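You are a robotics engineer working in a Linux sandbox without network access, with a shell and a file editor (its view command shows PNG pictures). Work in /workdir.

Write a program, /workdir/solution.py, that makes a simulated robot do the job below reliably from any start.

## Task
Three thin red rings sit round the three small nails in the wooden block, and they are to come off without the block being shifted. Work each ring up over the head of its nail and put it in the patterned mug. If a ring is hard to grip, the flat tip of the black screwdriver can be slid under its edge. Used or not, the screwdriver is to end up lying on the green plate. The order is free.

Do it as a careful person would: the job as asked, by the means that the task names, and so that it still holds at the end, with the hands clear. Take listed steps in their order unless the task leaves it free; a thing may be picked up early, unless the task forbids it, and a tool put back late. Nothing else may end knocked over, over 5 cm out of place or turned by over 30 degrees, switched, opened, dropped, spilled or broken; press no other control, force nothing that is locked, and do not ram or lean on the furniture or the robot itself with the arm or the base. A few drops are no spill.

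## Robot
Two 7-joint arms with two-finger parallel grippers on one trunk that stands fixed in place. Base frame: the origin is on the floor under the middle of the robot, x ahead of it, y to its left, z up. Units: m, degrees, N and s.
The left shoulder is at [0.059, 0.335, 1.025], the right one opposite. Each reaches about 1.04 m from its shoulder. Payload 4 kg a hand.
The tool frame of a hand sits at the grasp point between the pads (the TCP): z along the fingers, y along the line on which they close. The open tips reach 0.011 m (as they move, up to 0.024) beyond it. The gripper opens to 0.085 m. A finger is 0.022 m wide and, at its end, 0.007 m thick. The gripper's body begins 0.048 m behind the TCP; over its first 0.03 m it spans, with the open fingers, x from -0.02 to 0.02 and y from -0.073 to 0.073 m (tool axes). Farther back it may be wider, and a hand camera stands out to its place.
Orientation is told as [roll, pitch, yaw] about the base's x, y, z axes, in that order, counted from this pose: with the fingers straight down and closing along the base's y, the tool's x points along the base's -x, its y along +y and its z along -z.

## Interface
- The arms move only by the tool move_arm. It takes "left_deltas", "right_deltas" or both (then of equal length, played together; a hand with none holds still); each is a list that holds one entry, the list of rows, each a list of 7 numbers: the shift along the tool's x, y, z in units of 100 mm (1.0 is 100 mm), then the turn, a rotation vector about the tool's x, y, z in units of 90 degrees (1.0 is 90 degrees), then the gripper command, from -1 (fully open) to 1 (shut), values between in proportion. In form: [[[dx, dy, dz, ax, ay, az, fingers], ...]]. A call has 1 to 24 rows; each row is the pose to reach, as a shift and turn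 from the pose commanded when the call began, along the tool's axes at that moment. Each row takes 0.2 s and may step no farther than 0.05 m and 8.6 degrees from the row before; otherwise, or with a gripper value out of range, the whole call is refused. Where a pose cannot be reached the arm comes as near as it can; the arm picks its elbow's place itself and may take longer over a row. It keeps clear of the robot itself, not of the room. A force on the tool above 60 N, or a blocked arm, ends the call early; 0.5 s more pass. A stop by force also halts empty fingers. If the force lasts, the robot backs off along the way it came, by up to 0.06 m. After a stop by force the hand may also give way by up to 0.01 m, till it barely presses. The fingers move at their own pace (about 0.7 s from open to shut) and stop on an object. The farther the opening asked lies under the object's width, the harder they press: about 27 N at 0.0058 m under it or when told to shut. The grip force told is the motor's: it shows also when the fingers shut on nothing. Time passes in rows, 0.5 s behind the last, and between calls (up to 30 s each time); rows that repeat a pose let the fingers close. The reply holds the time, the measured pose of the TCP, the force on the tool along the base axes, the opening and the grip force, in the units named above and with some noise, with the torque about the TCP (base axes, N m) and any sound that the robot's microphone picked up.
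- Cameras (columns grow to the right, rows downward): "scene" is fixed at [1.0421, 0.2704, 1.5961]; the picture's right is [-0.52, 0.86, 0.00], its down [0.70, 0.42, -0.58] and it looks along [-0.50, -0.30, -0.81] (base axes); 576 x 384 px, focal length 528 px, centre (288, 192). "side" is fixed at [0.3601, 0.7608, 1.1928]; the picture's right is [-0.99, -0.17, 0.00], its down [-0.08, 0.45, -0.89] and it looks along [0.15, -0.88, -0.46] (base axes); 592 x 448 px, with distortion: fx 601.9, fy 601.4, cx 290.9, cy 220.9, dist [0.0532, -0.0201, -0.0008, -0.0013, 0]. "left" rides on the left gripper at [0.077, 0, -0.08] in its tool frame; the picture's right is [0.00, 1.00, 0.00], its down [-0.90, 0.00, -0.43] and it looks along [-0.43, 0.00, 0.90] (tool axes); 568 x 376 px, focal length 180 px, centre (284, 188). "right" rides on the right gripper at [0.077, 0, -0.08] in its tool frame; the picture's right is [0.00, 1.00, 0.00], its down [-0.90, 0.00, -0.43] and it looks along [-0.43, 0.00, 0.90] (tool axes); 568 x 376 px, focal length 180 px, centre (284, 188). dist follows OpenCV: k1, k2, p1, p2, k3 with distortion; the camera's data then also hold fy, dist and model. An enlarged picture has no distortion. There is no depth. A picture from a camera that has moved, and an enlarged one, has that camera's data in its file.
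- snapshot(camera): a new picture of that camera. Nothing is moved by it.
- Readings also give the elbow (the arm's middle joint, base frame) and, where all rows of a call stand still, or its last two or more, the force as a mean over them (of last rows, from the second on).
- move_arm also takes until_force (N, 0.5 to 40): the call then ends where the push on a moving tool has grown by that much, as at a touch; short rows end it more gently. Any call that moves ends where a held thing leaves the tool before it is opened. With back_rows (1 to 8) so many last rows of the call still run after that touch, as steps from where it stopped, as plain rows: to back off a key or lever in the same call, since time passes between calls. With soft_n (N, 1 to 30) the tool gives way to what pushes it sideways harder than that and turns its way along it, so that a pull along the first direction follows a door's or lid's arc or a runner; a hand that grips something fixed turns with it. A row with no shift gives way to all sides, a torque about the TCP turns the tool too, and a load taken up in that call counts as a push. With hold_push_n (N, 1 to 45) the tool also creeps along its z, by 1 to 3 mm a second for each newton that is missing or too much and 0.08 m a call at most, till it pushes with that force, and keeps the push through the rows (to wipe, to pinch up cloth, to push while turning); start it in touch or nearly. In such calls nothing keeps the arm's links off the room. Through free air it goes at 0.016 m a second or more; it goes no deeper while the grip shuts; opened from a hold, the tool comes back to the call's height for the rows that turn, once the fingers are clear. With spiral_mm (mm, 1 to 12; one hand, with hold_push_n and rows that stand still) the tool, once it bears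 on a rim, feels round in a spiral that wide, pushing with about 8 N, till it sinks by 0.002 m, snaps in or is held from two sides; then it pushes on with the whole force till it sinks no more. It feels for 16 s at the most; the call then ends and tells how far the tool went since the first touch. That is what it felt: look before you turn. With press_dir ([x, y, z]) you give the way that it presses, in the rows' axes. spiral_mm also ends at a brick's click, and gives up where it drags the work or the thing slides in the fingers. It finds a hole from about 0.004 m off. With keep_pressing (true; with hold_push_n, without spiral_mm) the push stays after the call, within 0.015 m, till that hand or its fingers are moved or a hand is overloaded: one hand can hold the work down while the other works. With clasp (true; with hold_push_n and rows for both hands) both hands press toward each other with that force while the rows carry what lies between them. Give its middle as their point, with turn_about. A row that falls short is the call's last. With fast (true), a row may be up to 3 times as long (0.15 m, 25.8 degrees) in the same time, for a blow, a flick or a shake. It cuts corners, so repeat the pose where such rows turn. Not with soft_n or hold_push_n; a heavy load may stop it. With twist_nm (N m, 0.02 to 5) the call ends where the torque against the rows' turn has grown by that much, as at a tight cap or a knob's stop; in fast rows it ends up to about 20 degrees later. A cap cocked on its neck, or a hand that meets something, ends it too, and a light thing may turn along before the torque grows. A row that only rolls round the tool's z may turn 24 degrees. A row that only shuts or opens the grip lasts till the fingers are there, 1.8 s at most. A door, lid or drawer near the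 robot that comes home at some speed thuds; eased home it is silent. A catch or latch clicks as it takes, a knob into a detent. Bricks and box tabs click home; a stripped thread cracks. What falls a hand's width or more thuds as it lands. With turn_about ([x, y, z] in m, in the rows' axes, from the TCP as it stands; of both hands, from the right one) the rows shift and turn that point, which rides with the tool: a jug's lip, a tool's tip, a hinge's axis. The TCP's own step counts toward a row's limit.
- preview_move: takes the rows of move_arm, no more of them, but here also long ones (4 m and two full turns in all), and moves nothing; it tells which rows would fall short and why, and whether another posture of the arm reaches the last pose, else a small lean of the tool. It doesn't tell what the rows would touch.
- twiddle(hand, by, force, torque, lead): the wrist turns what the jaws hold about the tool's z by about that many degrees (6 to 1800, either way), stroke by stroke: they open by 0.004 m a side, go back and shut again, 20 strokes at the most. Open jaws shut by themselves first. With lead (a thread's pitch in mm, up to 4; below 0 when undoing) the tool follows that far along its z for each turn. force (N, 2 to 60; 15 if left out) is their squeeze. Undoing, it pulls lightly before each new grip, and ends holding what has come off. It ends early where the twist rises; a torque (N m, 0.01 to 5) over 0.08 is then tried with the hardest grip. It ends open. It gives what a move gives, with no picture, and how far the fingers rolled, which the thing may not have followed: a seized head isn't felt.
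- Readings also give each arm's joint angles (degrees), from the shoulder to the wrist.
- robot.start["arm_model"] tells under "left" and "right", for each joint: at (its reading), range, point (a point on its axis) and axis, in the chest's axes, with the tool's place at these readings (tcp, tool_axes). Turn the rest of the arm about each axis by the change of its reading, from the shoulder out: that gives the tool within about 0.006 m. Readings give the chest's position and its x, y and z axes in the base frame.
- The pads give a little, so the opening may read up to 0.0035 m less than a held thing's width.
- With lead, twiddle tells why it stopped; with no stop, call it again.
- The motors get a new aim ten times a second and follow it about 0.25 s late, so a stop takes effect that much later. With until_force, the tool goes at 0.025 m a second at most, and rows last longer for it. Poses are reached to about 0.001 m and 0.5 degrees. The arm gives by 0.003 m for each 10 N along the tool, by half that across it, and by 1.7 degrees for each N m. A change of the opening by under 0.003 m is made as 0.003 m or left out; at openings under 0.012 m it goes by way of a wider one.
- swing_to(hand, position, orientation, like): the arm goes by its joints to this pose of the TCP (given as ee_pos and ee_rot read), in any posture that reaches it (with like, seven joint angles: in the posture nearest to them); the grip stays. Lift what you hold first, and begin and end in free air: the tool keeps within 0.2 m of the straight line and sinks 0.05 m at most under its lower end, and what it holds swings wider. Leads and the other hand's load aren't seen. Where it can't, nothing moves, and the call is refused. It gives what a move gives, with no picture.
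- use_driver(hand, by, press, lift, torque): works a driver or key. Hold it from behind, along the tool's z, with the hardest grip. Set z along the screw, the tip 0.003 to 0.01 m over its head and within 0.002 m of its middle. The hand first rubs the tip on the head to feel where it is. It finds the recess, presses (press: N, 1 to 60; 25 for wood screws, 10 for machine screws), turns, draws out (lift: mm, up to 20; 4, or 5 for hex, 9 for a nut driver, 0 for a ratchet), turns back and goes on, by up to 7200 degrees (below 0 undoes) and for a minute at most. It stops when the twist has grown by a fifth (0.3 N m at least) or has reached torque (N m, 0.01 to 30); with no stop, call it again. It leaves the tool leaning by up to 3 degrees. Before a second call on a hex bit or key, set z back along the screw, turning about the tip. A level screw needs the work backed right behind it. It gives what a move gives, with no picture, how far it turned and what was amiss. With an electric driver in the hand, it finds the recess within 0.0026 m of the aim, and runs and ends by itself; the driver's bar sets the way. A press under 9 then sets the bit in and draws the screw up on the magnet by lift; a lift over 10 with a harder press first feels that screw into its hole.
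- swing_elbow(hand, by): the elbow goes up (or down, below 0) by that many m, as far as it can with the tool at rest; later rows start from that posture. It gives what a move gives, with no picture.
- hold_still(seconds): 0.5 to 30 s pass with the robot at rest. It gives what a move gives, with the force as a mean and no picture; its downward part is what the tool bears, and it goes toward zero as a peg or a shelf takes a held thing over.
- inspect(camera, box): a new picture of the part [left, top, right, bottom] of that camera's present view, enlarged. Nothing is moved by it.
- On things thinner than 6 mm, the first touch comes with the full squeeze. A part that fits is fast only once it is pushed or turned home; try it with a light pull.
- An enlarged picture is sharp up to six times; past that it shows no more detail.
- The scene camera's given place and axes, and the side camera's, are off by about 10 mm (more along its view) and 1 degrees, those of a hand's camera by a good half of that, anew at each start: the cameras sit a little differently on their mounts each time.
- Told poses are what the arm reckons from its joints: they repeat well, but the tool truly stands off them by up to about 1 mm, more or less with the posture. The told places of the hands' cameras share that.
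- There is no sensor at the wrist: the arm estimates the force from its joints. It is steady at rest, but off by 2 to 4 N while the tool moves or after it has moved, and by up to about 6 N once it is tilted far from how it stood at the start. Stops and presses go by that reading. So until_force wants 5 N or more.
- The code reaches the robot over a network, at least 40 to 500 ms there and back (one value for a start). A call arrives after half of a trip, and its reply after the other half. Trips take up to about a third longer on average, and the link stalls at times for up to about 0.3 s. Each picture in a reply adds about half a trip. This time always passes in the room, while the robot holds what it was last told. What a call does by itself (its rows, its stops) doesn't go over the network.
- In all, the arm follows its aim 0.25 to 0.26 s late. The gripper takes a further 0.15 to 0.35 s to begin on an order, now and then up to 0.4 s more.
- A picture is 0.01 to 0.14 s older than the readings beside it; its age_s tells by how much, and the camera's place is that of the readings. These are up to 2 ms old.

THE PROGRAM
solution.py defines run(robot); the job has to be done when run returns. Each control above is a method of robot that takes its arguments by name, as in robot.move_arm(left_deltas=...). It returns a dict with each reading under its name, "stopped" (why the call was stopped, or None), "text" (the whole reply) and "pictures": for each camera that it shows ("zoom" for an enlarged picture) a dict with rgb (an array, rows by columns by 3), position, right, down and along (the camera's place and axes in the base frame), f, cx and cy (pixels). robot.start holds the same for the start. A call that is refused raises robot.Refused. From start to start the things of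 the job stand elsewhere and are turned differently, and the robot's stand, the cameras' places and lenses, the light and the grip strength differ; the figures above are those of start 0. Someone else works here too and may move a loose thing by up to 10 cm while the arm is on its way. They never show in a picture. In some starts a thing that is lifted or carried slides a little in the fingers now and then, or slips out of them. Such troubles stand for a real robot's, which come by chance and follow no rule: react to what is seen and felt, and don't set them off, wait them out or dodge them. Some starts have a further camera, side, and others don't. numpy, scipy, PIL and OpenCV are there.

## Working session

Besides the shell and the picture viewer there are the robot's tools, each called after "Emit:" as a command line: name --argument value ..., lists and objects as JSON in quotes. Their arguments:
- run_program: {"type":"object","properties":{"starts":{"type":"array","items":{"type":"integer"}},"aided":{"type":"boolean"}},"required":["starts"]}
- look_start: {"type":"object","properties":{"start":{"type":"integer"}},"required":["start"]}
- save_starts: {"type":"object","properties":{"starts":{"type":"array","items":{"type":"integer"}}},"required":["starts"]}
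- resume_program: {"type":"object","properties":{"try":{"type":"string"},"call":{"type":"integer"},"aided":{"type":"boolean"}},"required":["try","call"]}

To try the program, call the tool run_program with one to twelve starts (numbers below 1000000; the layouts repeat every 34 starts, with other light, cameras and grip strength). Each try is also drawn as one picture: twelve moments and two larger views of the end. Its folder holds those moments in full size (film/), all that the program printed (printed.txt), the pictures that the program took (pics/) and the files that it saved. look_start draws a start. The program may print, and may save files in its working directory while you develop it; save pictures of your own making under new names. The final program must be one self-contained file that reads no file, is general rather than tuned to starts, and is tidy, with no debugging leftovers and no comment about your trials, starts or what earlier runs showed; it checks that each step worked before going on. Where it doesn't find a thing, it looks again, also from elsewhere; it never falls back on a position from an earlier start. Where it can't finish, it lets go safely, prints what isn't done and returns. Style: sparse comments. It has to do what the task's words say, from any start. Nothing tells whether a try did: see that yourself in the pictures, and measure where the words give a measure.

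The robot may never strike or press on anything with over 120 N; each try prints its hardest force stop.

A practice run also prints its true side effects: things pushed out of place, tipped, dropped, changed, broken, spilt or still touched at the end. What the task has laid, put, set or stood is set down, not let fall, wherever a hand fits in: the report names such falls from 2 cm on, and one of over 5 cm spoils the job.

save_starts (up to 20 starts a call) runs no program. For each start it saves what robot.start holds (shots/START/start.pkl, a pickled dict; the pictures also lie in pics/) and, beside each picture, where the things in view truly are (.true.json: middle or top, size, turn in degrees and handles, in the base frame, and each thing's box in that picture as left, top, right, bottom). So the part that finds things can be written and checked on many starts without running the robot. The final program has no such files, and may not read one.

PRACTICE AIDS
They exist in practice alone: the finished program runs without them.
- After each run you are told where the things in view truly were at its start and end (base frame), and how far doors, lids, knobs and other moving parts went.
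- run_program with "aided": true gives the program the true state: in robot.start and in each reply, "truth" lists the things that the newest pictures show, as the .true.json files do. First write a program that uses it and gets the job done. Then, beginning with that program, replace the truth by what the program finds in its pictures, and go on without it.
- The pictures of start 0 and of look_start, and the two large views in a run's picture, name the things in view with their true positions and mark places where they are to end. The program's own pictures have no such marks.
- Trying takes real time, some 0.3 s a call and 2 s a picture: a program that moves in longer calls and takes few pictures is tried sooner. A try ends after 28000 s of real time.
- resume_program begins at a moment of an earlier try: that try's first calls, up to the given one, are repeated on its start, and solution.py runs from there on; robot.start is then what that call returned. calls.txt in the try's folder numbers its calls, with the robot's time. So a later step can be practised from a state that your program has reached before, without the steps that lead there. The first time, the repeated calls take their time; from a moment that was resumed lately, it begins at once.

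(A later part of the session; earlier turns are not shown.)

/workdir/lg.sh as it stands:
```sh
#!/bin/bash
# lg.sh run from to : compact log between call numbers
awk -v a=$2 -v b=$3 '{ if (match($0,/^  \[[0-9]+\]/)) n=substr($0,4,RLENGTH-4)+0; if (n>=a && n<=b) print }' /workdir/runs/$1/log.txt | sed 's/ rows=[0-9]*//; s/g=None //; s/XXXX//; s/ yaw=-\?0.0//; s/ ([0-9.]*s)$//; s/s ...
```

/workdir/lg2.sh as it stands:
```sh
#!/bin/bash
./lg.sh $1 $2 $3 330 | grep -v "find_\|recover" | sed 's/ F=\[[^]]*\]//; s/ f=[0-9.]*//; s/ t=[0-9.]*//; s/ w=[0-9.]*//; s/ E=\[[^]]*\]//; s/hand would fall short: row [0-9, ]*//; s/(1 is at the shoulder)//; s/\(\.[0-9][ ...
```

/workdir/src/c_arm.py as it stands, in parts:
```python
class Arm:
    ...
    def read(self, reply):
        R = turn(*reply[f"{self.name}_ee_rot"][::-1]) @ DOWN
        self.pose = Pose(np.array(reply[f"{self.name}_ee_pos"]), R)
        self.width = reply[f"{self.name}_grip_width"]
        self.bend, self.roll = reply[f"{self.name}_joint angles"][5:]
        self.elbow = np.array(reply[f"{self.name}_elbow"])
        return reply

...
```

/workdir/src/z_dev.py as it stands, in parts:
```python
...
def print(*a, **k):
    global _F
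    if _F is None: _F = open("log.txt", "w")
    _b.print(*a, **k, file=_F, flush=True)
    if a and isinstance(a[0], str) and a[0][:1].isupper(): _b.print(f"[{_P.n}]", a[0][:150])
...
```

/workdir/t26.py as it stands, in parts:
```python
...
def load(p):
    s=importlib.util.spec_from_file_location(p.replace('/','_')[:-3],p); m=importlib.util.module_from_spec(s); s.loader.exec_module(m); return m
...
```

Emit:
run_program --starts '[8,11,12,25,27,4]' --aided true

```text
start 8: the program ran to its end; ended at 281 s after 255 calls; force stops 0; side effects: none; picture: runs/047_start8/film.png
truly, at the start (base frame, m): hose washer middle [0.445, 0.134, 0.749], turned -135.0 degrees; mug middle [0.517, 0.217, 0.698], turned -29.0 degrees; hose washer middle [0.502, 0.078, 0.749], turned -135.0 degrees; hose washer middle [0.559, 0.021, 0.749], turned -90.0 degrees; flat screwdriver middle [0.474, -0.05, 0.673], turned -45.0 degrees; plate middle [0.769, -0.137, 0.669], turned 132.0 degrees; first nail middle [0.445, 0.134, 0.761], slid to 0.0 (shut 0.0, open 0.022); second nail middle [0.502, 0.078, 0.761], slid to 0.0 (shut 0.0, open 0.022); kettle lid middle [0.763, 0.416, 0.873], turned to -0.0 degrees (shut 0.0, open 82.0); third nail middle [0.559, 0.021, 0.761], slid to 0.0 (shut 0.0, open 0.022); blocking with nails middle [0.502, 0.078, 0.702], turned -135.0 degrees; kettle switch middle [0.653, 0.41, 0.696], turned to 0.0 degrees (shut 0.0, open 14.0); kettle middle [0.751, 0.391, 0.772], turned -115.0 degrees; plywood board middle [0.728, 0.163, 0.649], turned -135.0 degrees; kettle base middle [0.764, 0.419, 0.669], turned -115.0 degrees
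truly, at the end (base frame, m): hose washer middle [0.5, 0.212, 0.666], turned -108.0 degrees; mug middle [0.518, 0.22, 0.698], turned -30.0 degrees; hose washer middle [0.504, 0.229, 0.668], turned -120.0 degrees; hose washer middle [0.505, 0.229, 0.671], turned -67.0 degrees; flat screwdriver middle [0.783, -0.14, 0.687], turned 1.0 degrees; plate middle [0.77, -0.138, 0.669], turned 133.0 degrees; first nail middle [0.445, 0.135, 0.761], slid to 0.0 (shut 0.0, open 0.022); second nail middle [0.502, 0.078, 0.761], slid to 0.0 (shut 0.0, open 0.022); kettle lid middle [0.763, 0.416, 0.873], turned to -0.0 degrees (shut 0.0, open 82.0); blocking with nails middle [0.502, 0.078, 0.702], turned -135.0 degrees; kettle switch middle [0.653, 0.41, 0.696], turned to 0.0 degrees (shut 0.0, open 14.0)
truly, parts that move: first nail slides from 0 (shut) to 22 (open) mm: 0 at the start, 0 to 0 on the way, 0 at the end; second nail slides from 0 (shut) to 22 (open) mm: 0 at the start, 0 to 0 on the way, 0 at the end; kettle lid turns from 0 (shut) to 82 (open) degrees: -0 at the start, -0 to -0 on the way, -0 at the end; third nail slides from 0 (shut) to 22 (open) mm: 0 at the start, 0 to 0 on the way, -0 at the end; kettle switch turns from 0 (shut) to 14 (open) degrees: 0 at the start, 0 to 0 on the way, 0 at the end; microwave time dial turns from 0 (shut) to 330 (open) degrees: -0 at the start, -0 to -0 on the way, -0 at the end
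[38] MOVED t=42.0 flat screwdriver [0.473, -0.05, 0.673] -45.0 -> [0.468, 0.007, 0.673] -45.0
[45] Rig done: gap 0.013 grip 0.029
[86] MOVED t=91.3 flat screwdriver [0.469, 0.008, 0.673] -45.0 -> [0.449, -0.011, 0.673] -45.0
[102] Setback: the screwdriver is no longer where it was.
[136] MOVED t=149.6 flat screwdriver [0.783, -0.136, 0.689] 1.0 -> [0.783, -0.14, 0.687] 1.0

start 11: the program ran to its end; ended at 352 s after 288 calls; force stops 0; side effects: none; picture: runs/047_start11/film.png
truly, at the start (base frame, m): hose washer middle [0.516, 0.134, 0.749], turned -135.0 degrees; mug middle [0.634, 0.208, 0.698], turned 138.0 degrees; hose washer middle [0.573, 0.078, 0.749], turned -135.0 degrees; hose washer middle [0.629, 0.021, 0.749], turned -90.0 degrees; flat screwdriver middle [0.546, -0.09, 0.673], turned -34.0 degrees; plate middle [0.83, -0.162, 0.669], turned 135.0 degrees; first nail middle [0.516, 0.134, 0.761], slid to 0.0 (shut 0.0, open 0.022); second nail middle [0.573, 0.078, 0.761], slid to 0.0 (shut 0.0, open 0.022); third nail middle [0.629, 0.021, 0.761], slid to 0.0 (shut 0.0, open 0.022); blocking with nails middle [0.573, 0.078, 0.702], turned -135.0 degrees; kettle lid middle [0.834, 0.416, 0.873], turned to -0.0 degrees (shut 0.0, open 82.0)
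truly, at the end (base frame, m): hose washer middle [0.647, 0.2, 0.669], turned -151.0 degrees; mug middle [0.636, 0.209, 0.698], turned 137.0 degrees; hose washer middle [0.648, 0.199, 0.666], turned -123.0 degrees; hose washer middle [0.64, 0.194, 0.673], turned -76.0 degrees; flat screwdriver middle [0.842, -0.151, 0.687], turned 77.0 degrees; plate middle [0.829, -0.161, 0.669], turned 135.0 degrees; first nail middle [0.516, 0.134, 0.761], slid to -0.0 (shut 0.0, open 0.022); second nail middle [0.573, 0.078, 0.761], slid to 0.0 (shut 0.0, open 0.022)
truly, parts that move: first nail slides from 0 (shut) to 22 (open) mm: 0 at the start, 0 to 0 on the way, -0 at the end; second nail slides from 0 (shut) to 22 (open) mm: 0 at the start, 0 to 0 on the way, 0 at the end; third nail slides from 0 (shut) to 22 (open) mm: 0 at the start, 0 to 0 on the way, 0 at the end; kettle lid turns from 0 (shut) to 82 (open) degrees: -0 at the start, -0 to -0 on the way, -0 at the end; kettle switch turns from 0 (shut) to 14 (open) degrees: 0 at the start, 0 to 0 on the way, 0 at the end; microwave time dial turns from 0 (shut) to 330 (open) degrees: -0 at the start, -0 to -0 on the way, -0 at the end
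[38] MOVED t=50.2 flat screwdriver [0.547, -0.089, 0.674] -35.0 -> [0.534, 0.0, 0.673] -34.0
[46] Rig done: gap 0.011 grip 0.047
[81] MOVED t=95.4 flat screwdriver [0.534, 0.004, 0.673] -34.0 -> [0.603, -0.061, 0.673] -34.0
[84] Setback: the handle is not between the fingers.
[115] Setback: the screwdriver is no longer where it was.
[208] Setback: the left arm stopped: stopped in row 7 (left hand): the held thing left the tool; the commanded pose is now the measured one.

start 12: the program ran to its end; ended at 460 s after 332 calls; force stops 0; side effects: none; picture: runs/047_start12/film.png
truly, at the start (base frame, m): hose washer middle [0.516, 0.134, 0.749], turned -135.0 degrees; mug middle [0.64, 0.202, 0.698], turned 99.0 degrees; hose washer middle [0.573, 0.078, 0.749], turned -135.0 degrees; hose washer middle [0.629, 0.021, 0.749], turned -90.0 degrees; flat screwdriver middle [0.501, 0.033, 0.673], turned 134.0 degrees; plate middle [0.799, -0.106, 0.669], turned -135.0 degrees; first nail middle [0.516, 0.134, 0.761], slid to 0.0 (shut 0.0, open 0.022); second nail middle [0.573, 0.078, 0.761], slid to 0.0 (shut 0.0, open 0.022); blocking with nails middle [0.573, 0.078, 0.702], turned -135.0 degrees; third nail middle [0.629, 0.021, 0.761], slid to 0.0 (shut 0.0, open 0.022); kettle lid middle [0.834, 0.416, 0.873], turned to -0.0 degrees (shut 0.0, open 82.0); kettle switch middle [0.724, 0.41, 0.696], turned to 0.0 degrees (shut 0.0, open 14.0); kettle middle [0.822, 0.391, 0.772], turned -115.0 degrees
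truly, at the end (base frame, m): hose washer middle [0.641, 0.187, 0.669], turned -118.0 degrees; mug middle [0.64, 0.202, 0.698], turned 99.0 degrees; hose washer middle [0.642, 0.187, 0.666], turned -127.0 degrees; hose washer middle [0.642, 0.189, 0.673], turned -71.0 degrees; flat screwdriver middle [0.797, -0.091, 0.687], turned 87.0 degrees; plate middle [0.799, -0.106, 0.669], turned -135.0 degrees; first nail middle [0.516, 0.135, 0.761], slid to -0.0 (shut 0.0, open 0.022); second nail middle [0.573, 0.078, 0.761], slid to -0.0 (shut 0.0, open 0.022)
truly, parts that move: first nail slides from 0 (shut) to 22 (open) mm: 0 at the start, 0 to 0 on the way, -0 at the end; second nail slides from 0 (shut) to 22 (open) mm: 0 at the start, 0 to 0 on the way, -0 at the end; third nail slides from 0 (shut) to 22 (open) mm: 0 at the start, 0 to 0 on the way, 0 at the end; kettle lid turns from 0 (shut) to 82 (open) degrees: -0 at the start, -0 to -0 on the way, -0 at the end; kettle switch turns from 0 (shut) to 14 (open) degrees: 0 at the start, 0 to 0 on the way, 0 at the end; microwave time dial turns from 0 (shut) to 330 (open) degrees: -0 at the start, -0 to -0 on the way, -0 at the end
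[35] MOVED t=47.2 flat screwdriver [0.502, 0.034, 0.674] 135.0 -> [0.506, 0.039, 0.674] 135.0
[42] Rig done: gap 0.013 grip 0.029
[84] MOVED t=110.1 flat screwdriver [0.506, 0.04, 0.673] 136.0 -> [0.487, 0.021, 0.673] 136.0
[96] MOVED t=127.3 flat screwdriver [0.487, 0.021, 0.673] 136.0 -> [0.467, 0.076, 0.673] 134.0
[101] Setback: the handle is not between the fingers.
[155] MOVED t=211.6 flat screwdriver [0.471, 0.08, 0.673] 131.0 -> [0.474, 0.083, 0.674] 128.0
[156] MOVED t=214.2 flat screwdriver [0.474, 0.083, 0.674] 128.0 -> [0.462, 0.07, 0.673] 129.0
[156] Setback: the right arm stopped: stopped in row 9 (right hand): the held thing left the tool; the commanded pose is now the measured one.
[181] Setback: the screwdriver is no longer where it was.
[215] MOVED t=303.4 flat screwdriver [0.801, -0.092, 0.689] 87.0 -> [0.797, -0.092, 0.687] 87.0

start 25: the program ran to its end; ended at 301 s after 275 calls; force stops 0; side effects: none; picture: runs/047_start25/film.png
truly, at the start (base frame, m): hose washer middle [0.481, 0.028, 0.749], turned -135.0 degrees; mug middle [0.515, 0.232, 0.698], turned 59.0 degrees; hose washer middle [0.537, -0.028, 0.749], turned -135.0 degrees; hose washer middle [0.594, -0.085, 0.749], turned -90.0 degrees; flat screwdriver middle [0.464, -0.134, 0.673], turned -51.0 degrees; plate middle [0.812, -0.208, 0.669], turned 50.0 degrees; first nail middle [0.481, 0.028, 0.761], slid to 0.0 (shut 0.0, open 0.022); third nail middle [0.594, -0.085, 0.761], slid to 0.0 (shut 0.0, open 0.022); second nail middle [0.537, -0.028, 0.761], slid to 0.0 (shut 0.0, open 0.022); blocking with nails middle [0.537, -0.028, 0.702], turned -135.0 degrees; kettle lid middle [0.799, 0.31, 0.873], turned to -0.0 degrees (shut 0.0, open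 82.0)
truly, at the end (base frame, m): hose washer middle [0.507, 0.219, 0.666], turned -147.0 degrees; mug middle [0.515, 0.232, 0.698], turned 59.0 degrees; hose washer middle [0.507, 0.218, 0.669], turned -109.0 degrees; hose washer middle [0.51, 0.224, 0.673], turned -75.0 degrees; flat screwdriver middle [0.819, -0.211, 0.688], turned 1.0 degrees; plate middle [0.813, -0.208, 0.669], turned 51.0 degrees; takeout box middle [0.254, 0.622, 0.76], turned -45.0 degrees; first nail middle [0.48, 0.028, 0.761], slid to 0.0 (shut 0.0, open 0.022); third nail middle [0.594, -0.085, 0.761], slid to -0.0 (shut 0.0, open 0.022); kettle lid middle [0.798, 0.31, 0.873], turned to -0.0 degrees (shut 0.0, open 82.0); second nail middle [0.537, -0.028, 0.761], slid to -0.0 (shut 0.0, open 0.022)
truly, parts that move: first nail slides from 0 (shut) to 22 (open) mm: 0 at the start, 0 to 0 on the way, 0 at the end; third nail slides from 0 (shut) to 22 (open) mm: 0 at the start, 0 to 0 on the way, -0 at the end; second nail slides from 0 (shut) to 22 (open) mm: 0 at the start, 0 to 0 on the way, -0 at the end; kettle lid turns from 0 (shut) to 82 (open) degrees: -0 at the start, -0 to -0 on the way, -0 at the end; kettle switch turns from 0 (shut) to 14 (open) degrees: 0 at the start, 0 to 0 on the way, 0 at the end; microwave time dial turns from 0 (shut) to 330 (open) degrees: -0 at the start, -0 to -0 on the way, -0 at the end
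[31] MOVED t=32.7 flat screwdriver [0.464, -0.134, 0.673] -51.0 -> [0.406, -0.066, 0.673] -51.0
[34] Rig: the shaft is not between the fingers
[55] MOVED t=65.2 flat screwdriver [0.407, -0.066, 0.673] -47.0 -> [0.493, -0.089, 0.673] -47.0
[56] MOVED t=65.9 flat screwdriver [0.493, -0.089, 0.673] -47.0 -> [0.497, -0.09, 0.674] -47.0
[66] Rig done: gap 0.009 grip 0.025
[132] MOVED t=127.8 flat screwdriver [0.497, -0.089, 0.673] -47.0 -> [0.476, -0.111, 0.673] -47.0

start 27: the program ran to its end; ended at 428 s after 680 calls; force stops 0; side effects: none; picture: runs/047_start27/film.png
truly, at the start (base frame, m): hose washer middle [0.481, 0.17, 0.749], turned -135.0 degrees; mug middle [0.522, 0.356, 0.698], turned 68.0 degrees; hose washer middle [0.537, 0.113, 0.749], turned -135.0 degrees; hose washer middle [0.594, 0.057, 0.749], turned -90.0 degrees; flat screwdriver middle [0.457, -0.001, 0.673], turned -44.0 degrees; plate middle [0.788, -0.059, 0.669], turned 126.0 degrees; third nail middle [0.594, 0.057, 0.761], slid to 0.0 (shut 0.0, open 0.022); first nail middle [0.481, 0.17, 0.761], slid to 0.0 (shut 0.0, open 0.022); second nail middle [0.537, 0.113, 0.761], slid to 0.0 (shut 0.0, open 0.022); blocking with nails middle [0.537, 0.113, 0.702], turned -135.0 degrees; kettle lid middle [0.799, 0.451, 0.873], turned to -0.0 degrees (shut 0.0, open 82.0); kettle switch middle [0.689, 0.445, 0.696], turned to 0.0 degrees (shut 0.0, open 14.0)
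truly, at the end (base frame, m): hose washer middle [0.515, 0.342, 0.666], turned -112.0 degrees; mug middle [0.521, 0.355, 0.698], turned 68.0 degrees; hose washer middle [0.514, 0.34, 0.669], turned -113.0 degrees; hose washer middle [0.594, 0.057, 0.749], turned -90.0 degrees; flat screwdriver middle [0.793, -0.062, 0.688], turned -15.0 degrees; plate middle [0.789, -0.059, 0.669], turned 125.0 degrees; first nail middle [0.481, 0.17, 0.761], slid to -0.0 (shut 0.0, open 0.022); second nail middle [0.537, 0.113, 0.761], slid to -0.0 (shut 0.0, open 0.022); blocking with nails middle [0.537, 0.113, 0.702], turned -135.0 degrees; third nail middle [0.594, 0.057, 0.761], slid to -0.0 (shut 0.0, open 0.022)
truly, parts that move: third nail slides from 0 (shut) to 22 (open) mm: 0 at the start, 0 to 0 on the way, -0 at the end; first nail slides from 0 (shut) to 22 (open) mm: 0 at the start, 0 to 0 on the way, -0 at the end; second nail slides from 0 (shut) to 22 (open) mm: 0 at the start, 0 to 0 on the way, -0 at the end; kettle lid turns from 0 (shut) to 82 (open) degrees: -0 at the start, -0 to -0 on the way, -0 at the end; kettle switch turns from 0 (shut) to 14 (open) degrees: 0 at the start, 0 to 0 on the way, 0 at the end; microwave time dial turns from 0 (shut) to 330 (open) degrees: -0 at the start, -0 to -0 on the way, -0 at the end
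[56] MOVED t=48.7 flat screwdriver [0.457, -0.002, 0.673] -44.0 -> [0.521, 0.029, 0.673] -44.0
[63] Rig done: gap 0.010 grip 0.025
[101] Setback: the shaft is not between the fingers.
[102] MOVED t=101.0 flat screwdriver [0.523, 0.031, 0.673] -42.0 -> [0.519, 0.028, 0.673] -37.0
[226] Setback: the left arm has no clear way.
[248] Setback: the left arm has no clear way.
[269] Setback: the left arm has no clear way.
[295] Setback: the left arm has no clear way.
[328] Setback: the left arm has no clear way.
[351] Setback: the left arm has no clear way.
[372] Setback: the left arm has no clear way.
[401] Setback: the left arm has no clear way.
[424] Setback: the left arm has no clear way.
[454] Setback: the left arm has no clear way.
[476] Setback: the left arm has no clear way.
[496] Setback: the left arm has no clear way.
[525] Setback: the left arm has no clear way.
[548] Setback: the left arm has no clear way.
[569] Setback: the left arm has no clear way.
[590] Setback: the left arm has no clear way.
[611] Setback: the left arm has no clear way.
[628] Setback: the left arm fell short.
[650] Setback: the left arm has no clear way.
[671] Setback: the left arm has no clear way.
[680] Not done: only 2 of the three rings were put in the mug.

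start 4: the program ran to its end; ended at 395 s after 296 calls; force stops 0; side effects: none; picture: runs/047_start4/film.png
truly, at the start (base frame, m): hose washer middle [0.36, -0.27, 0.749], turned 180.0 degrees; mug middle [0.715, -0.492, 0.698], turned -20.0 degrees; hose washer middle [0.36, -0.35, 0.749], turned 180.0 degrees; hose washer middle [0.36, -0.43, 0.749], turned -135.0 degrees; flat screwdriver middle [0.241, -0.368, 0.673], turned -102.0 degrees; plate middle [0.367, -0.672, 0.669], turned -84.0 degrees; kettle plug middle [0.56, -0.801, 1.16], turned 180.0 degrees; third nail middle [0.36, -0.43, 0.761], slid to 0.0 (shut 0.0, open 0.022); first nail middle [0.36, -0.27, 0.761], slid to 0.0 (shut 0.0, open 0.022); kettle cord middle [0.638, -0.689, 0.787]; second nail middle [0.36, -0.35, 0.761], slid to 0.0 (shut 0.0, open 0.022); blocking with nails middle [0.36, -0.35, 0.702], turned 180.0 degrees; microwave time dial middle [0.473, 0.126, 0.597], turned to -0.0 degrees (shut 0.0, open 330.0); plywood board middle [0.58, -0.45, 0.649], turned 180.0 degrees
truly, at the end (base frame, m): hose washer middle [0.701, -0.487, 0.673], turned 150.0 degrees; mug middle [0.715, -0.492, 0.698], turned -20.0 degrees; hose washer middle [0.702, -0.488, 0.669], turned 45.0 degrees; hose washer middle [0.7, -0.487, 0.666], turned -12.0 degrees; flat screwdriver middle [0.355, -0.666, 0.687], turned 150.0 degrees; plate middle [0.366, -0.673, 0.669], turned -85.0 degrees; second nail middle [0.36, -0.35, 0.761], slid to -0.0 (shut 0.0, open 0.022); first nail middle [0.36, -0.27, 0.761], slid to -0.0 (shut 0.0, open 0.022); third nail middle [0.36, -0.43, 0.761], slid to 0.0 (shut 0.0, open 0.022); blocking with nails middle [0.36, -0.35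, 0.702], turned 180.0 degrees; soda cup middle [0.58, 0.525, 0.815], turned 180.0 degrees; takeout box middle [0.62, 0.31, 0.76], turned -90.0 degrees; kettle lid middle [0.784, -0.296, 0.873], turned to -0.0 degrees (shut 0.0, open 82.0)
truly, parts that move: third nail slides from 0 (shut) to 22 (open) mm: 0 at the start, 0 to 0 on the way, 0 at the end; first nail slides from 0 (shut) to 22 (open) mm: 0 at the start, 0 to 0 on the way, -0 at the end; second nail slides from 0 (shut) to 22 (open) mm: 0 at the start, 0 to 0 on the way, -0 at the end; microwave time dial turns from 0 (shut) to 330 (open) degrees: -0 at the start, -0 to -0 on the way, -0 at the end; kettle lid turns from 0 (shut) to 82 (open) degrees: -0 at the start, -0 to -0 on the way, -0 at the end; kettle switch turns from 0 (shut) to 14 (open) degrees: 0 at the start, 0 to 0 on the way, 0 at the end
[27] Rig: the right arm fell short
[33] Rig: the right arm has no clear way
[39] Rig: the right arm has no clear way
[43] Rig done: gap 0.040 grip 0.062
[87] Setback: the right arm has no clear way.
[161] Setback: the right arm stopped: stopped in row 12 (right hand): the held thing left the tool; the commanded pose is now the measured one.
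[218] Setback: the right arm stopped: stopped in row 6 (right hand): the held thing left the tool; the commanded pose is now the measured one.
```

```bash
cd /workdir; ./lg.sh 047_start27 195 275 260 | sed 's/ F=\[[^]]*\]//; s/ f=[0-9.]*//; s/ t=[0-9.]*//; s/hand would fall short: row//; s/, /,/g'
```

```text
  [195] find_ring s=0.005 -> [0.5379 0.1136 0.7518] gr=-0.3 sup=0.80 ERR [0.9 0.6]
  [195] find_nail_head s=0.008 -> [0.5373 0.1144 0.7723]
  [196] l p=[0.5379,0.1152,0.7784] r=[0.4,0.1,125.1] w=0.0249 j7=-3.8 E=[0.4078,0.3441,1.2612] J=[175.0,-56.5,132.1,90.5,48.0,55.6]
  [197] l g=6 p=[0.5375,0.1157,0.8058] r=[0.0,0.2,125.7] w=0.0249 j7=-3.6 E=[0.3971,0.348,1.2758] J=[174.3,-54.0,130.2,90.2,46.5,58.2]
drop_ring []
  [199] l p=[0.537,0.1153,0.8264] r=[0.0,0.2,125.7] w=0.0249 j7=-2.8 E=[0.39,0.351,1.2849] J=[173.6,-52.4,128.6,89.3,45.2,60.6]
  mug_plan: [0.516  0.3432 0.7788] stance [150.   0.   0.]
  [201] l p=[0.5046,0.3505,0.8271] r=[0.1,0.0,149.9] w=0.0249 j7=-2.8 E=[0.301,0.489,1.3319] J=[143.4,-43.9,131.0,105.5,42.2,50.9]
  [202] swing_elbow 0.300 p=[0.5056,0.3505,0.8269] r=[-0.1,-0.2,149.9] j7=20.9 E=[0.297,0.39,1.3679] J=[161.7,-35.6,161.3,104.7,16.3,42.4] None time: 227.0
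  [203] find_mug s=0.02 -> [0.5155 0.3422 0.7408] gr=0.0 sup=0.75 ERR [0.5 2. ]
  mug_plan: [0.5155 0.3422 0.7788] stance [150.   0.   0.]
  [205] l p=[0.5154,0.342,0.7785] r=[0.3,0.1,149.9] w=0.0249 j7=11.9 E=[0.333,0.412,1.335] J=[159.8,-42.9,156.6,104.7,25.7,37.8]
  [206] find_mug s=0.003 -> [0.5155 0.3422 0.7408] gr=0.0 sup=0.47 ERR [0.5 2. ]
  [207] l g=5 p=[0.5156,0.3422,0.736] r=[-0.4,0.0,149.8] w=0.0249 j7=-6.2 E=[0.359,0.4589,1.2921] J=[153.6,-51.1,145.8,106.0,46.4,37.7]
  [208] find_mug s=0.003 -> [0.5155 0.3422 0.7408] gr=0.0 sup=0.35 ERR [0.5 2. ]
  [209] l p=[0.5154,0.3423,0.736] r=[-0.3,0.0,149.8] w=0.0297 j7=-6.2 E=[0.359,0.4589,1.2921] J=[153.6,-51.1,145.8,106.1,46.4,37.7]
  [210] l p=[0.5154,0.3423,0.736] r=[-0.3,0.0,149.8] w=0.0204 j7=-6.2 E=[0.359,0.4589,1.2921] J=[153.6,-51.1,145.8,106.1,46.4,37.7]
  [211] l p=[0.5158,0.3428,0.7788] r=[0.0,-0.3,150.3] w=0.0204 j7=-3.4 E=[0.335,0.4657,1.3131] J=[150.6,-47.4,140.7,104.8,42.5,43.9]
  [213] l p=[0.5154,0.3424,0.8276] r=[0.0,-0.2,150.3] w=0.0204 j7=0.4 E=[0.308,0.4651,1.338] J=[148.1,-42.6,136.7,103.2,37.5,49.8]
pick_ring []
  [214] l p=[0.5156,0.3425,0.8273] r=[0.2,0.0,150.3] w=0.0363 j7=0.6 E=[0.3072,0.4672,1.3368] J=[147.8,-42.7,136.5,103.3,37.5,49.6]
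  [215] preview 'left  10,11 (row 10: joint 1 at its end (1 is at the shoulder); short by 0.004 m and 0.0 degrees; another posture of the arm reaches the last pose)'
Setback: the left arm has no clear way.
recover []
  [227] swing_elbow 0.300 p=[0.516,0.3423,0.8274] r=[0.2,0.1,150.2] j7=19.6 E=[0.303,0.3891,1.3641] J=[162.3,-36.7,160.6,102.7,16.5,43.5] None time: 244.9
  [228] l p=[0.5158,0.3424,0.8272] r=[0.2,0.1,150.2] w=0.0363 j7=19.5 E=[0.303,0.3891,1.3641] J=[162.3,-36.7,160.5,102.7,16.5,43.5]
search_rings []
  vantage: [0.5153 0.1538 0.9298] stance [120.   0.   0.]
  [230] l p=[0.5149,0.1536,0.9294] r=[0.1,0.0,120.0] w=0.0363 j7=14.9 E=[0.3141,0.3639,1.3589] J=[168.9,-38.1,130.1,89.5,30.8,67.0]
  [231] find_block s=0.02 -> [0.5378 0.1141 0.7488] yaw=135.3 gr=-0.5 sup=0.95 ERR [0.8 1.1]
  [232] find_mug s=0.02 -> None
  [233] find_mug s=0.13 -> None
  [235] find_ring s=0.015 -> [0.594  0.0586 0.7505] gr=-0.2 sup=1.00 ERR [-0.   1.6]
pick_ring []
  [236] l p=[0.5147,0.1537,0.9291] r=[0.1,-0.1,120.0] w=0.0363 j7=14.9 E=[0.3141,0.3629,1.3591] J=[169.0,-38.1,130.2,89.5,30.8,67.0]
  [237] preview 'left  6,7 (row 6: joint 1 at its end (1 is at the shoulder); short by 0.006 m and 0.0 degrees; another posture of the arm reaches the last pose)'
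Setback: the left arm has no clear way.
recover []
  [249] l p=[0.5147,0.1537,0.9291] r=[0.1,-0.1,120.0] w=0.0363 j7=14.9 E=[0.3141,0.3629,1.3591] J=[169.0,-38.1,130.2,89.5,30.8,67.0]
search_rings []
  vantage: [0.5153 0.1538 0.9298] stance [120.   0.   0.]
  [251] l p=[0.5157,0.1539,0.9301] r=[0.1,-0.1,120.0] w=0.0363 j7=15.1 E=[0.314,0.364,1.3589] J=[168.9,-38.2,130.1,89.3,30.8,67.3]
  [252] find_block s=0.02 -> [0.5376 0.1144 0.7488] yaw=135.3 gr=-0.6 sup=0.95 ERR [0.6 1.4]
  [253] find_mug s=0.02 -> None
  [254] find_mug s=0.13 -> None
  [256] find_ring s=0.015 -> [0.5941 0.0588 0.7505] gr=-0.2 sup=1.00 ERR [0.1 1.8]
pick_ring []
  [257] l p=[0.5157,0.1538,0.93] r=[0.1,-0.1,120.0] w=0.0363 j7=15.1 E=[0.314,0.364,1.3589] J=[168.9,-38.2,130.1,89.3,30.8,67.2]
  [258] preview 'left  6 (row 6: joint 1 at its end (1 is at the shoulder); short by 0.005 m and 0.0 degrees; another posture of the arm reaches the last pose)'
Setback: the left arm has no clear way.
recover []
  [270] l p=[0.5157,0.1538,0.9299] r=[0.1,-0.1,120.0] w=0.0363 j7=15.1 E=[0.314,0.364,1.3589] J=[168.9,-38.2,130.1,89.3,30.8,67.2]
search_rings []
  vantage: [0.5153 0.1538 0.9298] stance [120.   0.   0.]
  [272] l p=[0.5157,0.1538,0.9299] r=[0.1,-0.1,120.0] w=0.0363 j7=15.1 E=[0.314,0.364,1.3589] J=[168.9,-38.2,130.1,89.3,30.8,67.2]
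  [273] find_block s=0.02 -> [0.5378 0.1143 0.7488] yaw=135.3 gr=-0.6 sup=0.95 ERR [0.8 1.3]
  [274] find_mug s=0.02 -> None
  [275] find_mug s=0.13 -> None
```

```bash
cd /workdir; ./lg.sh 047_start27 1 195 260 | grep -v find_ | sed 's/ F=\[[^]]*\]//; s/ f=[0-9.]*//; s/ t=[0-9.]*//; s/hand would fall short: row//; s/, /,/g; s/ w=[0-9.]*//; s/ E=\[[^]]*\]//' | cut -c1-140 | head -130
```

```text
  [5] l p=[0.3934,0.3259,1.0487] r=[0.1,-0.2,19.9] j7=112.0 J=[116.5,-39.8,72.8,103.3,37.9,90.5]
calibrate []
  vantage: [0.5567 0.0784 0.9335] stance [-60.   0.   0.]
  [7] r p=[0.5568,0.0788,0.9331] r=[-0.1,-0.3,-60.2] j7=76.9 J=[36.3,52.7,-9.4,44.9,7.8,83.0]
  vantage: [0.5322 0.0942 0.8637] stance [-60.  16.  -8.]
  [17] r p=[0.5327,0.0939,0.864] r=[10.3,-14.6,-61.1] j7=60.6 J=[49.8,49.9,-0.7,65.9,20.4,61.2]
  vantage: [0.4822 0.0442 0.8637] stance [-120.   16.   16.]
  [27] r p=[0.4807,0.0441,0.8644] r=[6.1,21.9,-118.9] j7=22.8 J=[40.0,32.9,-0.7,103.7,-3.9,20.9]
  vantage: [0.5126 0.1033 0.8637] stance [160.  -8.  16.]
  [37] r p=[0.5129,0.1034,0.8629] r=[-12.1,-13.1,161.6] j7=-39.9 J=[41.1,50.6,13.0,65.4,-30.4,66.4]
  mount 12 [-4.4 -1.3  4.6] [-0.4   0.18 -0.24] rings [[0.5943,0.0569,0.7488],[0.5376,0.1135,0.7488],[0.481,0.17,0.7488]] miss 0.22
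  mount 12 [-4.4 -1.2  4.6] [-0.39  0.19 -0.24] rings [[0.5943,0.0569,0.7488],[0.5376,0.1135,0.7488],[0.481,0.1699,0.7488]] miss 0.22
locate ['screwdriver']
  vantage: [0.3692 0.0493 0.9281] stance [-180.    0.    0.]
  [40] r p=[0.3686,0.0502,0.9278] r=[-0.1,0.2,180.0] j7=-42.3 J=[61.9,30.7,17.3,88.8,-9.9,61.8]
grip_driver ['shaft']
  [44] r p=[0.3685,0.0501,0.9279] r=[-0.1,0.1,179.9] j7=-42.3 J=[61.8,30.7,17.3,88.7,-9.9,62.0]
  driver_plan: [0.5257 0.0119 0.6903] stance [136.  17.  17.]
  [46] r p=[0.4244,-0.0627,0.825] r=[-24.0,-0.2,135.5] j7=-34.3 J=[24.7,29.0,-10.1,127.3,-42.9,0.8]
  driver_plan: [0.5234 0.008  0.6901] stance [134.  15.  14.]
  [50] r p=[0.4268,-0.0567,0.8251] r=[-21.3,0.4,133.2] j7=-39.2 J=[39.0,28.7,5.7,124.3,-43.3,8.1]
  [51] r g=8 p=[0.4546,-0.0281,0.7204] r=[-21.0,-0.2,133.3] j7=-33.2 J=[25.7,48.0,-13.6,118.1,-45.8,-8.7]
  [52] r g=8 p=[0.4618,-0.0235,0.697] r=[-20.8,0.1,133.7] j7=-33.2 J=[25.0,52.0,-14.8,116.0,-44.4,-11.0]
  [53] r g=6 p=[0.4637,-0.0203,0.689] r=[-20.8,0.1,133.7] j7=-33.3 J=[25.0,53.4,-15.2,115.2,-44.0,-11.6]
  [54] r p=[0.4637,-0.0202,0.6892] r=[-20.9,0.1,133.7] j7=-33.3 J=[25.0,53.4,-15.2,115.2,-44.0,-11.7]
MOVED flat screwdriver [0.457,-0.002,0.673] -44.0 -> [0.521,0.029,0.673] -44.0
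  [56] r g=8 p=[0.5275,0.0106,0.689] r=[-20.8,0.1,133.7] j7=-33.4 J=[34.0,54.9,-0.3,101.7,-47.7,4.1]
  [57] r p=[0.5276,0.0105,0.689] r=[-20.8,0.1,133.7] j7=-33.4 J=[34.0,54.9,-0.3,101.7,-47.7,4.2]
  [59] r p=[0.5267,0.0101,0.8257] r=[-21.0,0.1,133.6] j7=-45.5 J=[47.3,39.5,20.0,101.4,-40.6,24.9]
locate ['screwdriver']
  vantage: [0.3709 0.0567 0.9281] stance [160.   0.   0.]
  [61] r p=[0.3708,0.0559,0.9279] r=[0.0,0.1,160.0] j7=-56.1 J=[69.7,32.9,30.0,87.7,-17.4,64.0]
Rig done: gap 0.010 grip 0.025
  [64] r p=[0.3709,0.056,0.9279] r=[0.0,0.1,160.0] j7=-56.1 J=[69.7,33.0,29.9,87.6,-17.5,64.1]
calibrate []
  vantage: [0.4978 0.1331 0.9296] stance [160.   0.   0.]
  [72] r p=[0.4984,0.1334,0.9285] r=[0.0,-0.2,160.0] j7=-56.0 J=[56.2,52.2,27.1,48.8,-21.5,82.8]
  vantage: [0.4969 0.0931 0.8636] stance [160.   0.  16.]
  [76] r p=[0.4965,0.0941,0.864] r=[-15.1,-5.2,160.5] j7=-35.8 J=[48.8,43.8,19.8,80.3,-33.9,52.7]
  vantage: [0.4697 0.0446 0.8636] stance [-140.   16.   16.]
  [79] r p=[0.47,0.0445,0.8637] r=[-2.3,22.5,-140.1] j7=13.3 J=[46.1,32.1,6.9,105.5,-15.9,20.7]
  vantage: [0.5316 0.0847 0.8636] stance [-60.  16.  -8.]
  [82] r p=[0.5324,0.0848,0.8643] r=[10.1,-14.9,-61.4] j7=62.8 J=[51.5,49.1,3.8,67.7,16.8,59.8]
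  mount 12 [-3.4 -1.3  4.2] [-0.48 -0.06 -0.18] rings [[0.5939,0.0567,0.7494],[0.5376,0.1133,0.7494],[0.481,0.1701,0.7494]] miss 0.23
  mount 12 [-3.4 -1.3  4.2] [-0.48 -0.07 -0.18] rings [[0.5939,0.0567,0.7494],[0.5376,0.1133,0.7494],[0.481,0.1701,0.7494]] miss 0.23
locate ['screwdriver']
  vantage: [0.4959 0.0294 0.9286] stance [-80.   0.   0.]
  [85] r p=[0.4948,0.0281,0.9272] r=[-0.1,-0.2,-79.9] j7=60.0 J=[38.7,39.9,-1.3,70.8,1.0,69.5]
pick_driver []
grip_driver ['handle']
  [90] r p=[0.4949,0.0283,0.9273] r=[0.0,-0.2,-79.9] j7=60.0 J=[38.8,39.9,-1.3,70.7,1.0,69.5]
draw_driver_out []
grip_driver ['shaft']
  [91] r p=[0.4949,0.0283,0.9273] r=[0.0,-0.2,-79.9] j7=60.0 J=[38.8,39.9,-1.3,70.7,1.0,69.5]
  driver_plan: [0.53   0.0124 0.6909] stance [-44.  17.  17.]
  [93] r p=[0.4882,-0.03,0.8258] r=[24.1,0.2,-44.7] j7=93.5 J=[22.1,34.6,-13.2,114.0,10.8,8.7]
  driver_plan: [0.5268 0.0106 0.6909] stance [-46.  17.  17.]
  [97] r p=[0.4829,-0.0305,0.8256] r=[24.1,0.2,-46.3] j7=91.7 J=[24.3,34.0,-11.1,115.2,10.2,7.7]
  [98] r g=8 p=[0.5169,0.0014,0.7208] r=[23.9,-0.1,-46.5] j7=89.4 J=[30.2,50.3,-5.2,107.8,11.4,-1.6]
  [99] r g=8 p=[0.5248,0.0083,0.6981] r=[24.0,-0.1,-46.5] j7=89.1 J=[30.8,53.8,-4.6,105.4,11.6,-2.9]
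  [100] r g=6 p=[0.527,0.0104,0.6903] r=[24.0,-0.1,-46.5] j7=89.0 J=[31.0,55.0,-4.4,104.6,11.6,-3.2]
  [101] r p=[0.5269,0.0105,0.6925] r=[24.1,0.0,-46.5] j7=89.0 J=[30.8,54.7,-4.6,104.8,11.7,-3.2]
Setback: the shaft is not between the fingers.
recover []
MOVED flat screwdriver [0.523,0.031,0.673] -42.0 -> [0.519,0.028,0.673] -37.0
  [102] r p=[0.5268,0.0104,0.6924] r=[24.1,0.2,-46.5] j7=89.1 J=[30.5,54.8,-4.9,104.8,11.8,-3.2]
  [104] r p=[0.5266,0.0101,0.8233] r=[24.1,0.2,-46.5] j7=88.4 J=[26.0,39.1,-11.5,103.8,12.6,14.1]
locate ['screwdriver']
  vantage: [0.5115 0.0448 0.9286] stance [-40.   0.   0.]
  [106] r p=[0.5119,0.0457,0.929] r=[0.1,-0.3,-40.3] j7=95.6 J=[35.3,43.6,-9.3,64.1,7.0,72.7]
pick_driver []
grip_driver ['handle']
  [112] r p=[0.5118,0.0458,0.9286] r=[0.0,-0.3,-40.3] j7=95.6 J=[35.3,43.6,-9.3,64.1,7.0,72.7]
  driver_plan: [0.4659 0.0586 0.6942] stance [-36.  14.  19.]
  [114] r p=[0.4317,0.0113,0.8261] r=[24.0,0.1,-35.9] j7=72.3 J=[24.1,34.2,-20.1,117.0,34.5,8.5]
  driver_plan: [0.4696 0.0558 0.6942] stance [-38.  15.  19.]
  [119] r p=[0.4328,0.01,0.8256] r=[23.8,0.2,-38.2] j7=70.3 J=[26.0,33.9,-17.9,117.1,33.7,8.3]
  [120] r g=8 p=[0.4618,0.0455,0.7234] r=[24.0,0.0,-37.8] j7=67.8 J=[37.6,49.1,-3.8,110.7,34.5,-4.0]
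  [121] r g=8 p=[0.4674,0.0535,0.7024] r=[24.0,0.0,-37.8] j7=67.6 J=[38.9,52.4,-2.4,108.6,34.1,-5.4]
  [122] r g=6 p=[0.4699,0.0556,0.6936] r=[24.0,0.0,-38.3] j7=67.2 J=[39.5,53.7,-1.7,107.7,33.7,-6.0]
  [123] r p=[0.4698,0.0558,0.6936] r=[24.0,0.0,-38.3] j7=67.2 J=[39.6,53.7,-1.6,107.8,33.6,-6.0]
  [124] driver_slide 0.0028
  [125] r p=[0.4603,0.042,0.7298] r=[24.0,0.1,-38.3] j7=67.2 J=[37.3,48.1,-4.1,111.4,34.7,-3.4]
  carried [0.51,0.014,0.71] -38.0 tilt 22 [0.688,0.731] model [0.513 0.012 0.71 ]
lay_driver []
  plate_plan: [ 0.7368 -0.0472  0.7226] stance [-15.   1.   5.]
  [127] r p=[0.7364,-0.046,0.75] r=[5.2,-0.2,-14.9] j7=134.7 J=[13.8,80.2,-43.8,25.1,40.1,77.6]
  carried [0.791,-0.059,0.728] -15.0 tilt 3 [0.712,0.744] model [ 0.795 -0.06   0.729]
  plate_plan: [ 0.7381 -0.048   0.7226] stance [-15.   1.   5.]
  [130] r g=6 p=[0.738,-0.0484,0.7224] r=[4.9,-0.4,-14.9] j7=134.9 J=[13.9,82.4,-43.0,24.9,40.3,75.6]
  [131] r g=5 p=[0.7393,-0.0477,0.7086] r=[5.0,-0.3,-15.0] j7=135.5 J=[14.3,83.9,-42.9,23.5,40.2,75.1]
  carried [0.794,-0.061,0.688] -15.0 tilt 3 [0.67,0.707] model [ 0.798 -0.061  0.688]
  [132] r p=[0.7385,-0.048,0.7077] r=[5.0,-0.3,-15.0] j7=135.2 J=[14.1,83.8,-42.8,24.2,40.2,74.7]
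  [134] r p=[0.7352,-0.057,0.8257] r=[4.8,-0.1,-15.1] j7=136.3 J=[14.1,75.0,-42.9,21.9,37.7,85.2]
locate ['screwdriver']
  vantage: [ 0.697  -0.0902  0.9286] stance [-100.    8.    0.]
  [136] r p=[0.6975,-0.0911,0.9292] r=[7.8,1.8,-100.1] j7=45.6 J=[11.1,54.8,-31.2,46.9,29.5,76.4]
  rest_plan: [ 0.3913 -0.3353  1.0436] stance [-120.    0.    0.]
  [140] r p=[0.3912,-0.3359,1.0451] r=[0.2,0.0,-119.9] j7=57.1 J=[-33.8,6.0,-35.9,101.7,3.8,73.3]
calibrate []
  vantage: [0.5825 0.1134 0.9286] stance [0. 0. 0.]
  [142] l p=[0.5837,0.1147,0.9298] r=[-0.1,-0.1,0.3] j7=122.1 J=[169.6,-60.2,102.2,71.6,58.0,88.9]
  vantage: [0.5571 0.1026 0.8622] stance [ 0. 16.  8.]
  [145] l p=[0.5566,0.1026,0.8616] r=[8.4,-16.0,-1.3] j7=97.7 J=[174.8,-56.3,111.9,95.0,74.0,74.2]
  [146] swing_elbow 0.300 p=[0.5567,0.1027,0.8621] r=[8.3,-16.0,-1.2] j7=98.5 J=[175.3,-54.9,114.0,95.0,72.4,72.3] None time: 154.5
  vantage: [0.5329 0.1724 0.8622] stance [60. 16. -8.]
  [149] l p=[0.5335,0.1721,0.8615] r=[-17.8,-0.9,60.2] j7=46.2 J=[151.7,-47.3,112.4,112.3,67.6,45.6]
  [150] swing_elbow 0.300 p=[0.5331,0.1715,0.8616] r=[-17.9,-0.9,60.1] j7=73.8 J=[168.4,-32.6,144.7,111.9,35.2,26.5] None time: 160.2
  vantage: [0.5076 0.1792 0.8622] stance [140.   0. -16.]
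  [153] l p=[0.5073,0.1795,0.8623] r=[12.3,10.1,141.4] j7=19.5 J=[159.6,-38.2,140.3,102.8,11.5,43.0]
  mount 12 [-1.6 -6.8 -0.8] [-0.43 -0.16 -0.27] rings [[0.5946,0.0587,0.7506],[0.5378,0.1147,0.7506],[0.4809,0.171,0.7506]] miss 0.4
  mount 12 [-1.6 -6.9 -0.8] [-0.44 -0.16 -0.27] rings [[0.5946,0.0587,0.7505],[0.5378,0.1147,0.7505],[0.4809,0.171,0.7505]] miss 0.4
pick_ring []
  [155] l p=[0.5072,0.1794,0.8625] r=[12.2,10.2,141.2] j7=19.7 J=[159.6,-38.2,140.2,102.8,11.5,43.0]
  ring_plan: [0.4809 0.171  0.7799] stance [125.   0.   0.]
  [157] l p=[0.4808,0.1714,0.8267] r=[0.0,0.0,125.1] j7=4.1 J=[170.5,-41.6,137.8,104.5,36.6,48.3]
  ring_plan: [0.4808 0.1707 0.7799] stance [125.   0.   0.]
  [160] l p=[0.4815,0.1704,0.8151] r=[0.1,-0.1,125.6] j7=1.7 J=[170.5,-43.4,137.4,104.7,38.9,47.7]
  [161] l g=8 p=[0.4804,0.1705,0.7786] r=[0.2,-0.2,125.1] j7=-5.7 J=[169.1,-49.4,134.4,106.2,48.3,46.4]
  [162] l g=5 p=[0.4815,0.1708,0.7702] r=[0.0,-0.1,125.1] j7=-6.7 J=[169.6,-50.2,135.3,106.4,49.6,45.3] STOP  17 : touch
  [163] l p=[0.4807,0.1704,0.7713] r=[0.0,-0.1,125.1] j7=-6.8 J=[169.6,-50.0,135.1,106.5,49.5,45.4]
  [164] l p=[0.4808,0.1704,0.7714] r=[0.0,-0.1,125.1] j7=-6.8 J=[169.6,-50.0,135.1,106.5,49.5,45.4]
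  [166] l p=[0.4812,0.1719,0.778] r=[0.0,-0.1,125.2] j7=-6.1 J=[168.9,-49.4,134.3,106.4,48.9,46.2]
  [167] l g=6 p=[0.4815,0.1725,0.8058] r=[0.0,0.0,125.2] j7=-4.1 J=[167.0,-47.1,131.1,105.4,46.2,49.8]
drop_ring []
  [169] l p=[0.4814,0.1724,0.8269] r=[0.0,0.0,125.1] j7=-2.7 J=[165.7,-45.3,128.8,104.6,44.3,52.6]
  mug_plan: [0.5185 0.3362 0.7788] stance [150.   0.   0.]
  [171] l p=[0.5056,0.3428,0.8258] r=[0.2,0.3,150.1] j7=-2.4 J=[145.2,-43.2,133.0,105.6,40.7,49.5]
  [172] swing_elbow 0.300 p=[0.5059,0.343,0.8262] r=[0.1,0.3,150.0] j7=14.9 J=[158.0,-36.7,154.7,105.2,21.8,42.8] None time: 188.9
  mug_plan: [0.516  0.3432 0.7788] stance [150.   0.   0.]
```

```bash
cd /workdir; python - <<'E'
import glob,re,pickle
st=pickle.load(open('shots/27/start.pkl','rb'))
for a in ('left','right'):
    m=st['arm_model'][a]; print(a,m['at'],m['range'])
for f in sorted(glob.glob('runs/0[3-4]*/log.txt')):
    js=[eval(m) for m in re.findall(r' J=(\[.*?\])',open(f).read())]
    if not js: continue
    j1=max(abs(j[0]) for j in js); j2=min(j[1] for j in js); j3=max(abs(j[2]) for j in js); j5=max(abs(j[4]) for j in js); j6=min(j[5] for j in js)
    if j1>110 or j2<-3 or j3>110 or j6<-15: print(f.split('/')[1],'J1',j1,'J2min',j2,'J3',j3,'J5',j5,'J6min',j6)
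print(len(glob.glob('runs/0[3-4]*/log.txt')))
E
```

```text
left [135.2, -45.85, 81.17, 91.3, 45.38, 95.36, 127.45] [[-175.0, 175.0], [-126.0, 126.0], [-175.0, 175.0], [2.0, 145.0], [-175.0, 175.0], [-117.0, 117.0], [-175.0, 175.0]]
right [15.31, 35.75, -24.18, 66.55, 14.05, 80.46, 142.28] [[-175.0, 175.0], [-126.0, 126.0], [-175.0, 175.0], [2.0, 145.0], [-175.0, 175.0], [-117.0, 117.0], [-175.0, 175.0]]
033_start1024 J1 112.7 J2min -9.1 J3 59.3 J5 36.2 J6min -48.9
034_start1024 J1 116.0 J2min -8.9 J3 98.8 J5 90.7 J6min 22.7
034_start1058 J1 87.4 J2min -8.8 J3 28.8 J5 50.0 J6min -1.7
035_start1024 J1 110.9 J2min -9.1 J3 70.3 J5 166.5 J6min -77.8
035_start1058 J1 104.9 J2min -13.7 J3 98.0 J5 169.2 J6min -103.9
035_start1092 J1 113.0 J2min -12.6 J3 76.5 J5 164.3 J6min -78.3
035_start1126 J1 122.3 J2min 4.6 J3 126.6 J5 104.6 J6min 22.8
036_start1024 J1 112.3 J2min -9.5 J3 69.3 J5 57.6 J6min -55.8
036_start1058 J1 157.2 J2min -64.5 J3 176.6 J5 175.8 J6min -71.6
036_start1126 J1 102.3 J2min -11.4 J3 70.2 J5 59.0 J6min -57.5
036_start1160 J1 106.0 J2min -8.0 J3 70.8 J5 58.6 J6min -36.7
037_start1058 J1 118.3 J2min -12.1 J3 70.2 J5 44.3 J6min -6.6
037_start1160 J1 103.4 J2min -8.1 J3 69.0 J5 48.7 J6min -54.0
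037_start1194 J1 123.3 J2min 3.3 J3 122.3 J5 56.8 J6min -47.1
037_start1228 J1 101.9 J2min -13.7 J3 68.2 J5 51.7 J6min -54.2
039_start1058 J1 99.3 J2min -11.5 J3 65.0 J5 171.8 J6min -75.4
039_start1262 J1 103.3 J2min -7.7 J3 73.2 J5 171.5 J6min -75.3
039_start1296 J1 104.1 J2min -12.9 J3 69.1 J5 171.2 J6min -75.4
039_start1330 J1 103.7 J2min -8.1 J3 69.9 J5 172.9 J6min -76.5
040_start1364 J1 113.9 J2min -13.3 J3 69.8 J5 52.4 J6min -55.1
040_start1398 J1 107.3 J2min -11.1 J3 72.5 J5 55.0 J6min -66.4
040_start1432 J1 97.7 J2min -10.4 J3 57.7 J5 47.4 J6min -45.1
040_start1466 J1 103.8 J2min -12.6 J3 72.2 J5 60.1 J6min -58.3
046_start2084 J1 38.7 J2min 3.1 J3 45.0 J5 55.8 J6min -16.3
047_start12 J1 59.6 J2min 4.0 J3 43.7 J5 64.0 J6min -26.4
047_start25 J1 43.1 J2min 4.0 J3 45.6 J5 50.2 J6min -24.9
047_start27 J1 175.8 J2min -78.6 J3 161.3 J5 79.1 J6min -11.7
047_start4 J1 175.5 J2min -67.5 J3 147.4 J5 62.4 J6min -54.3
41
```

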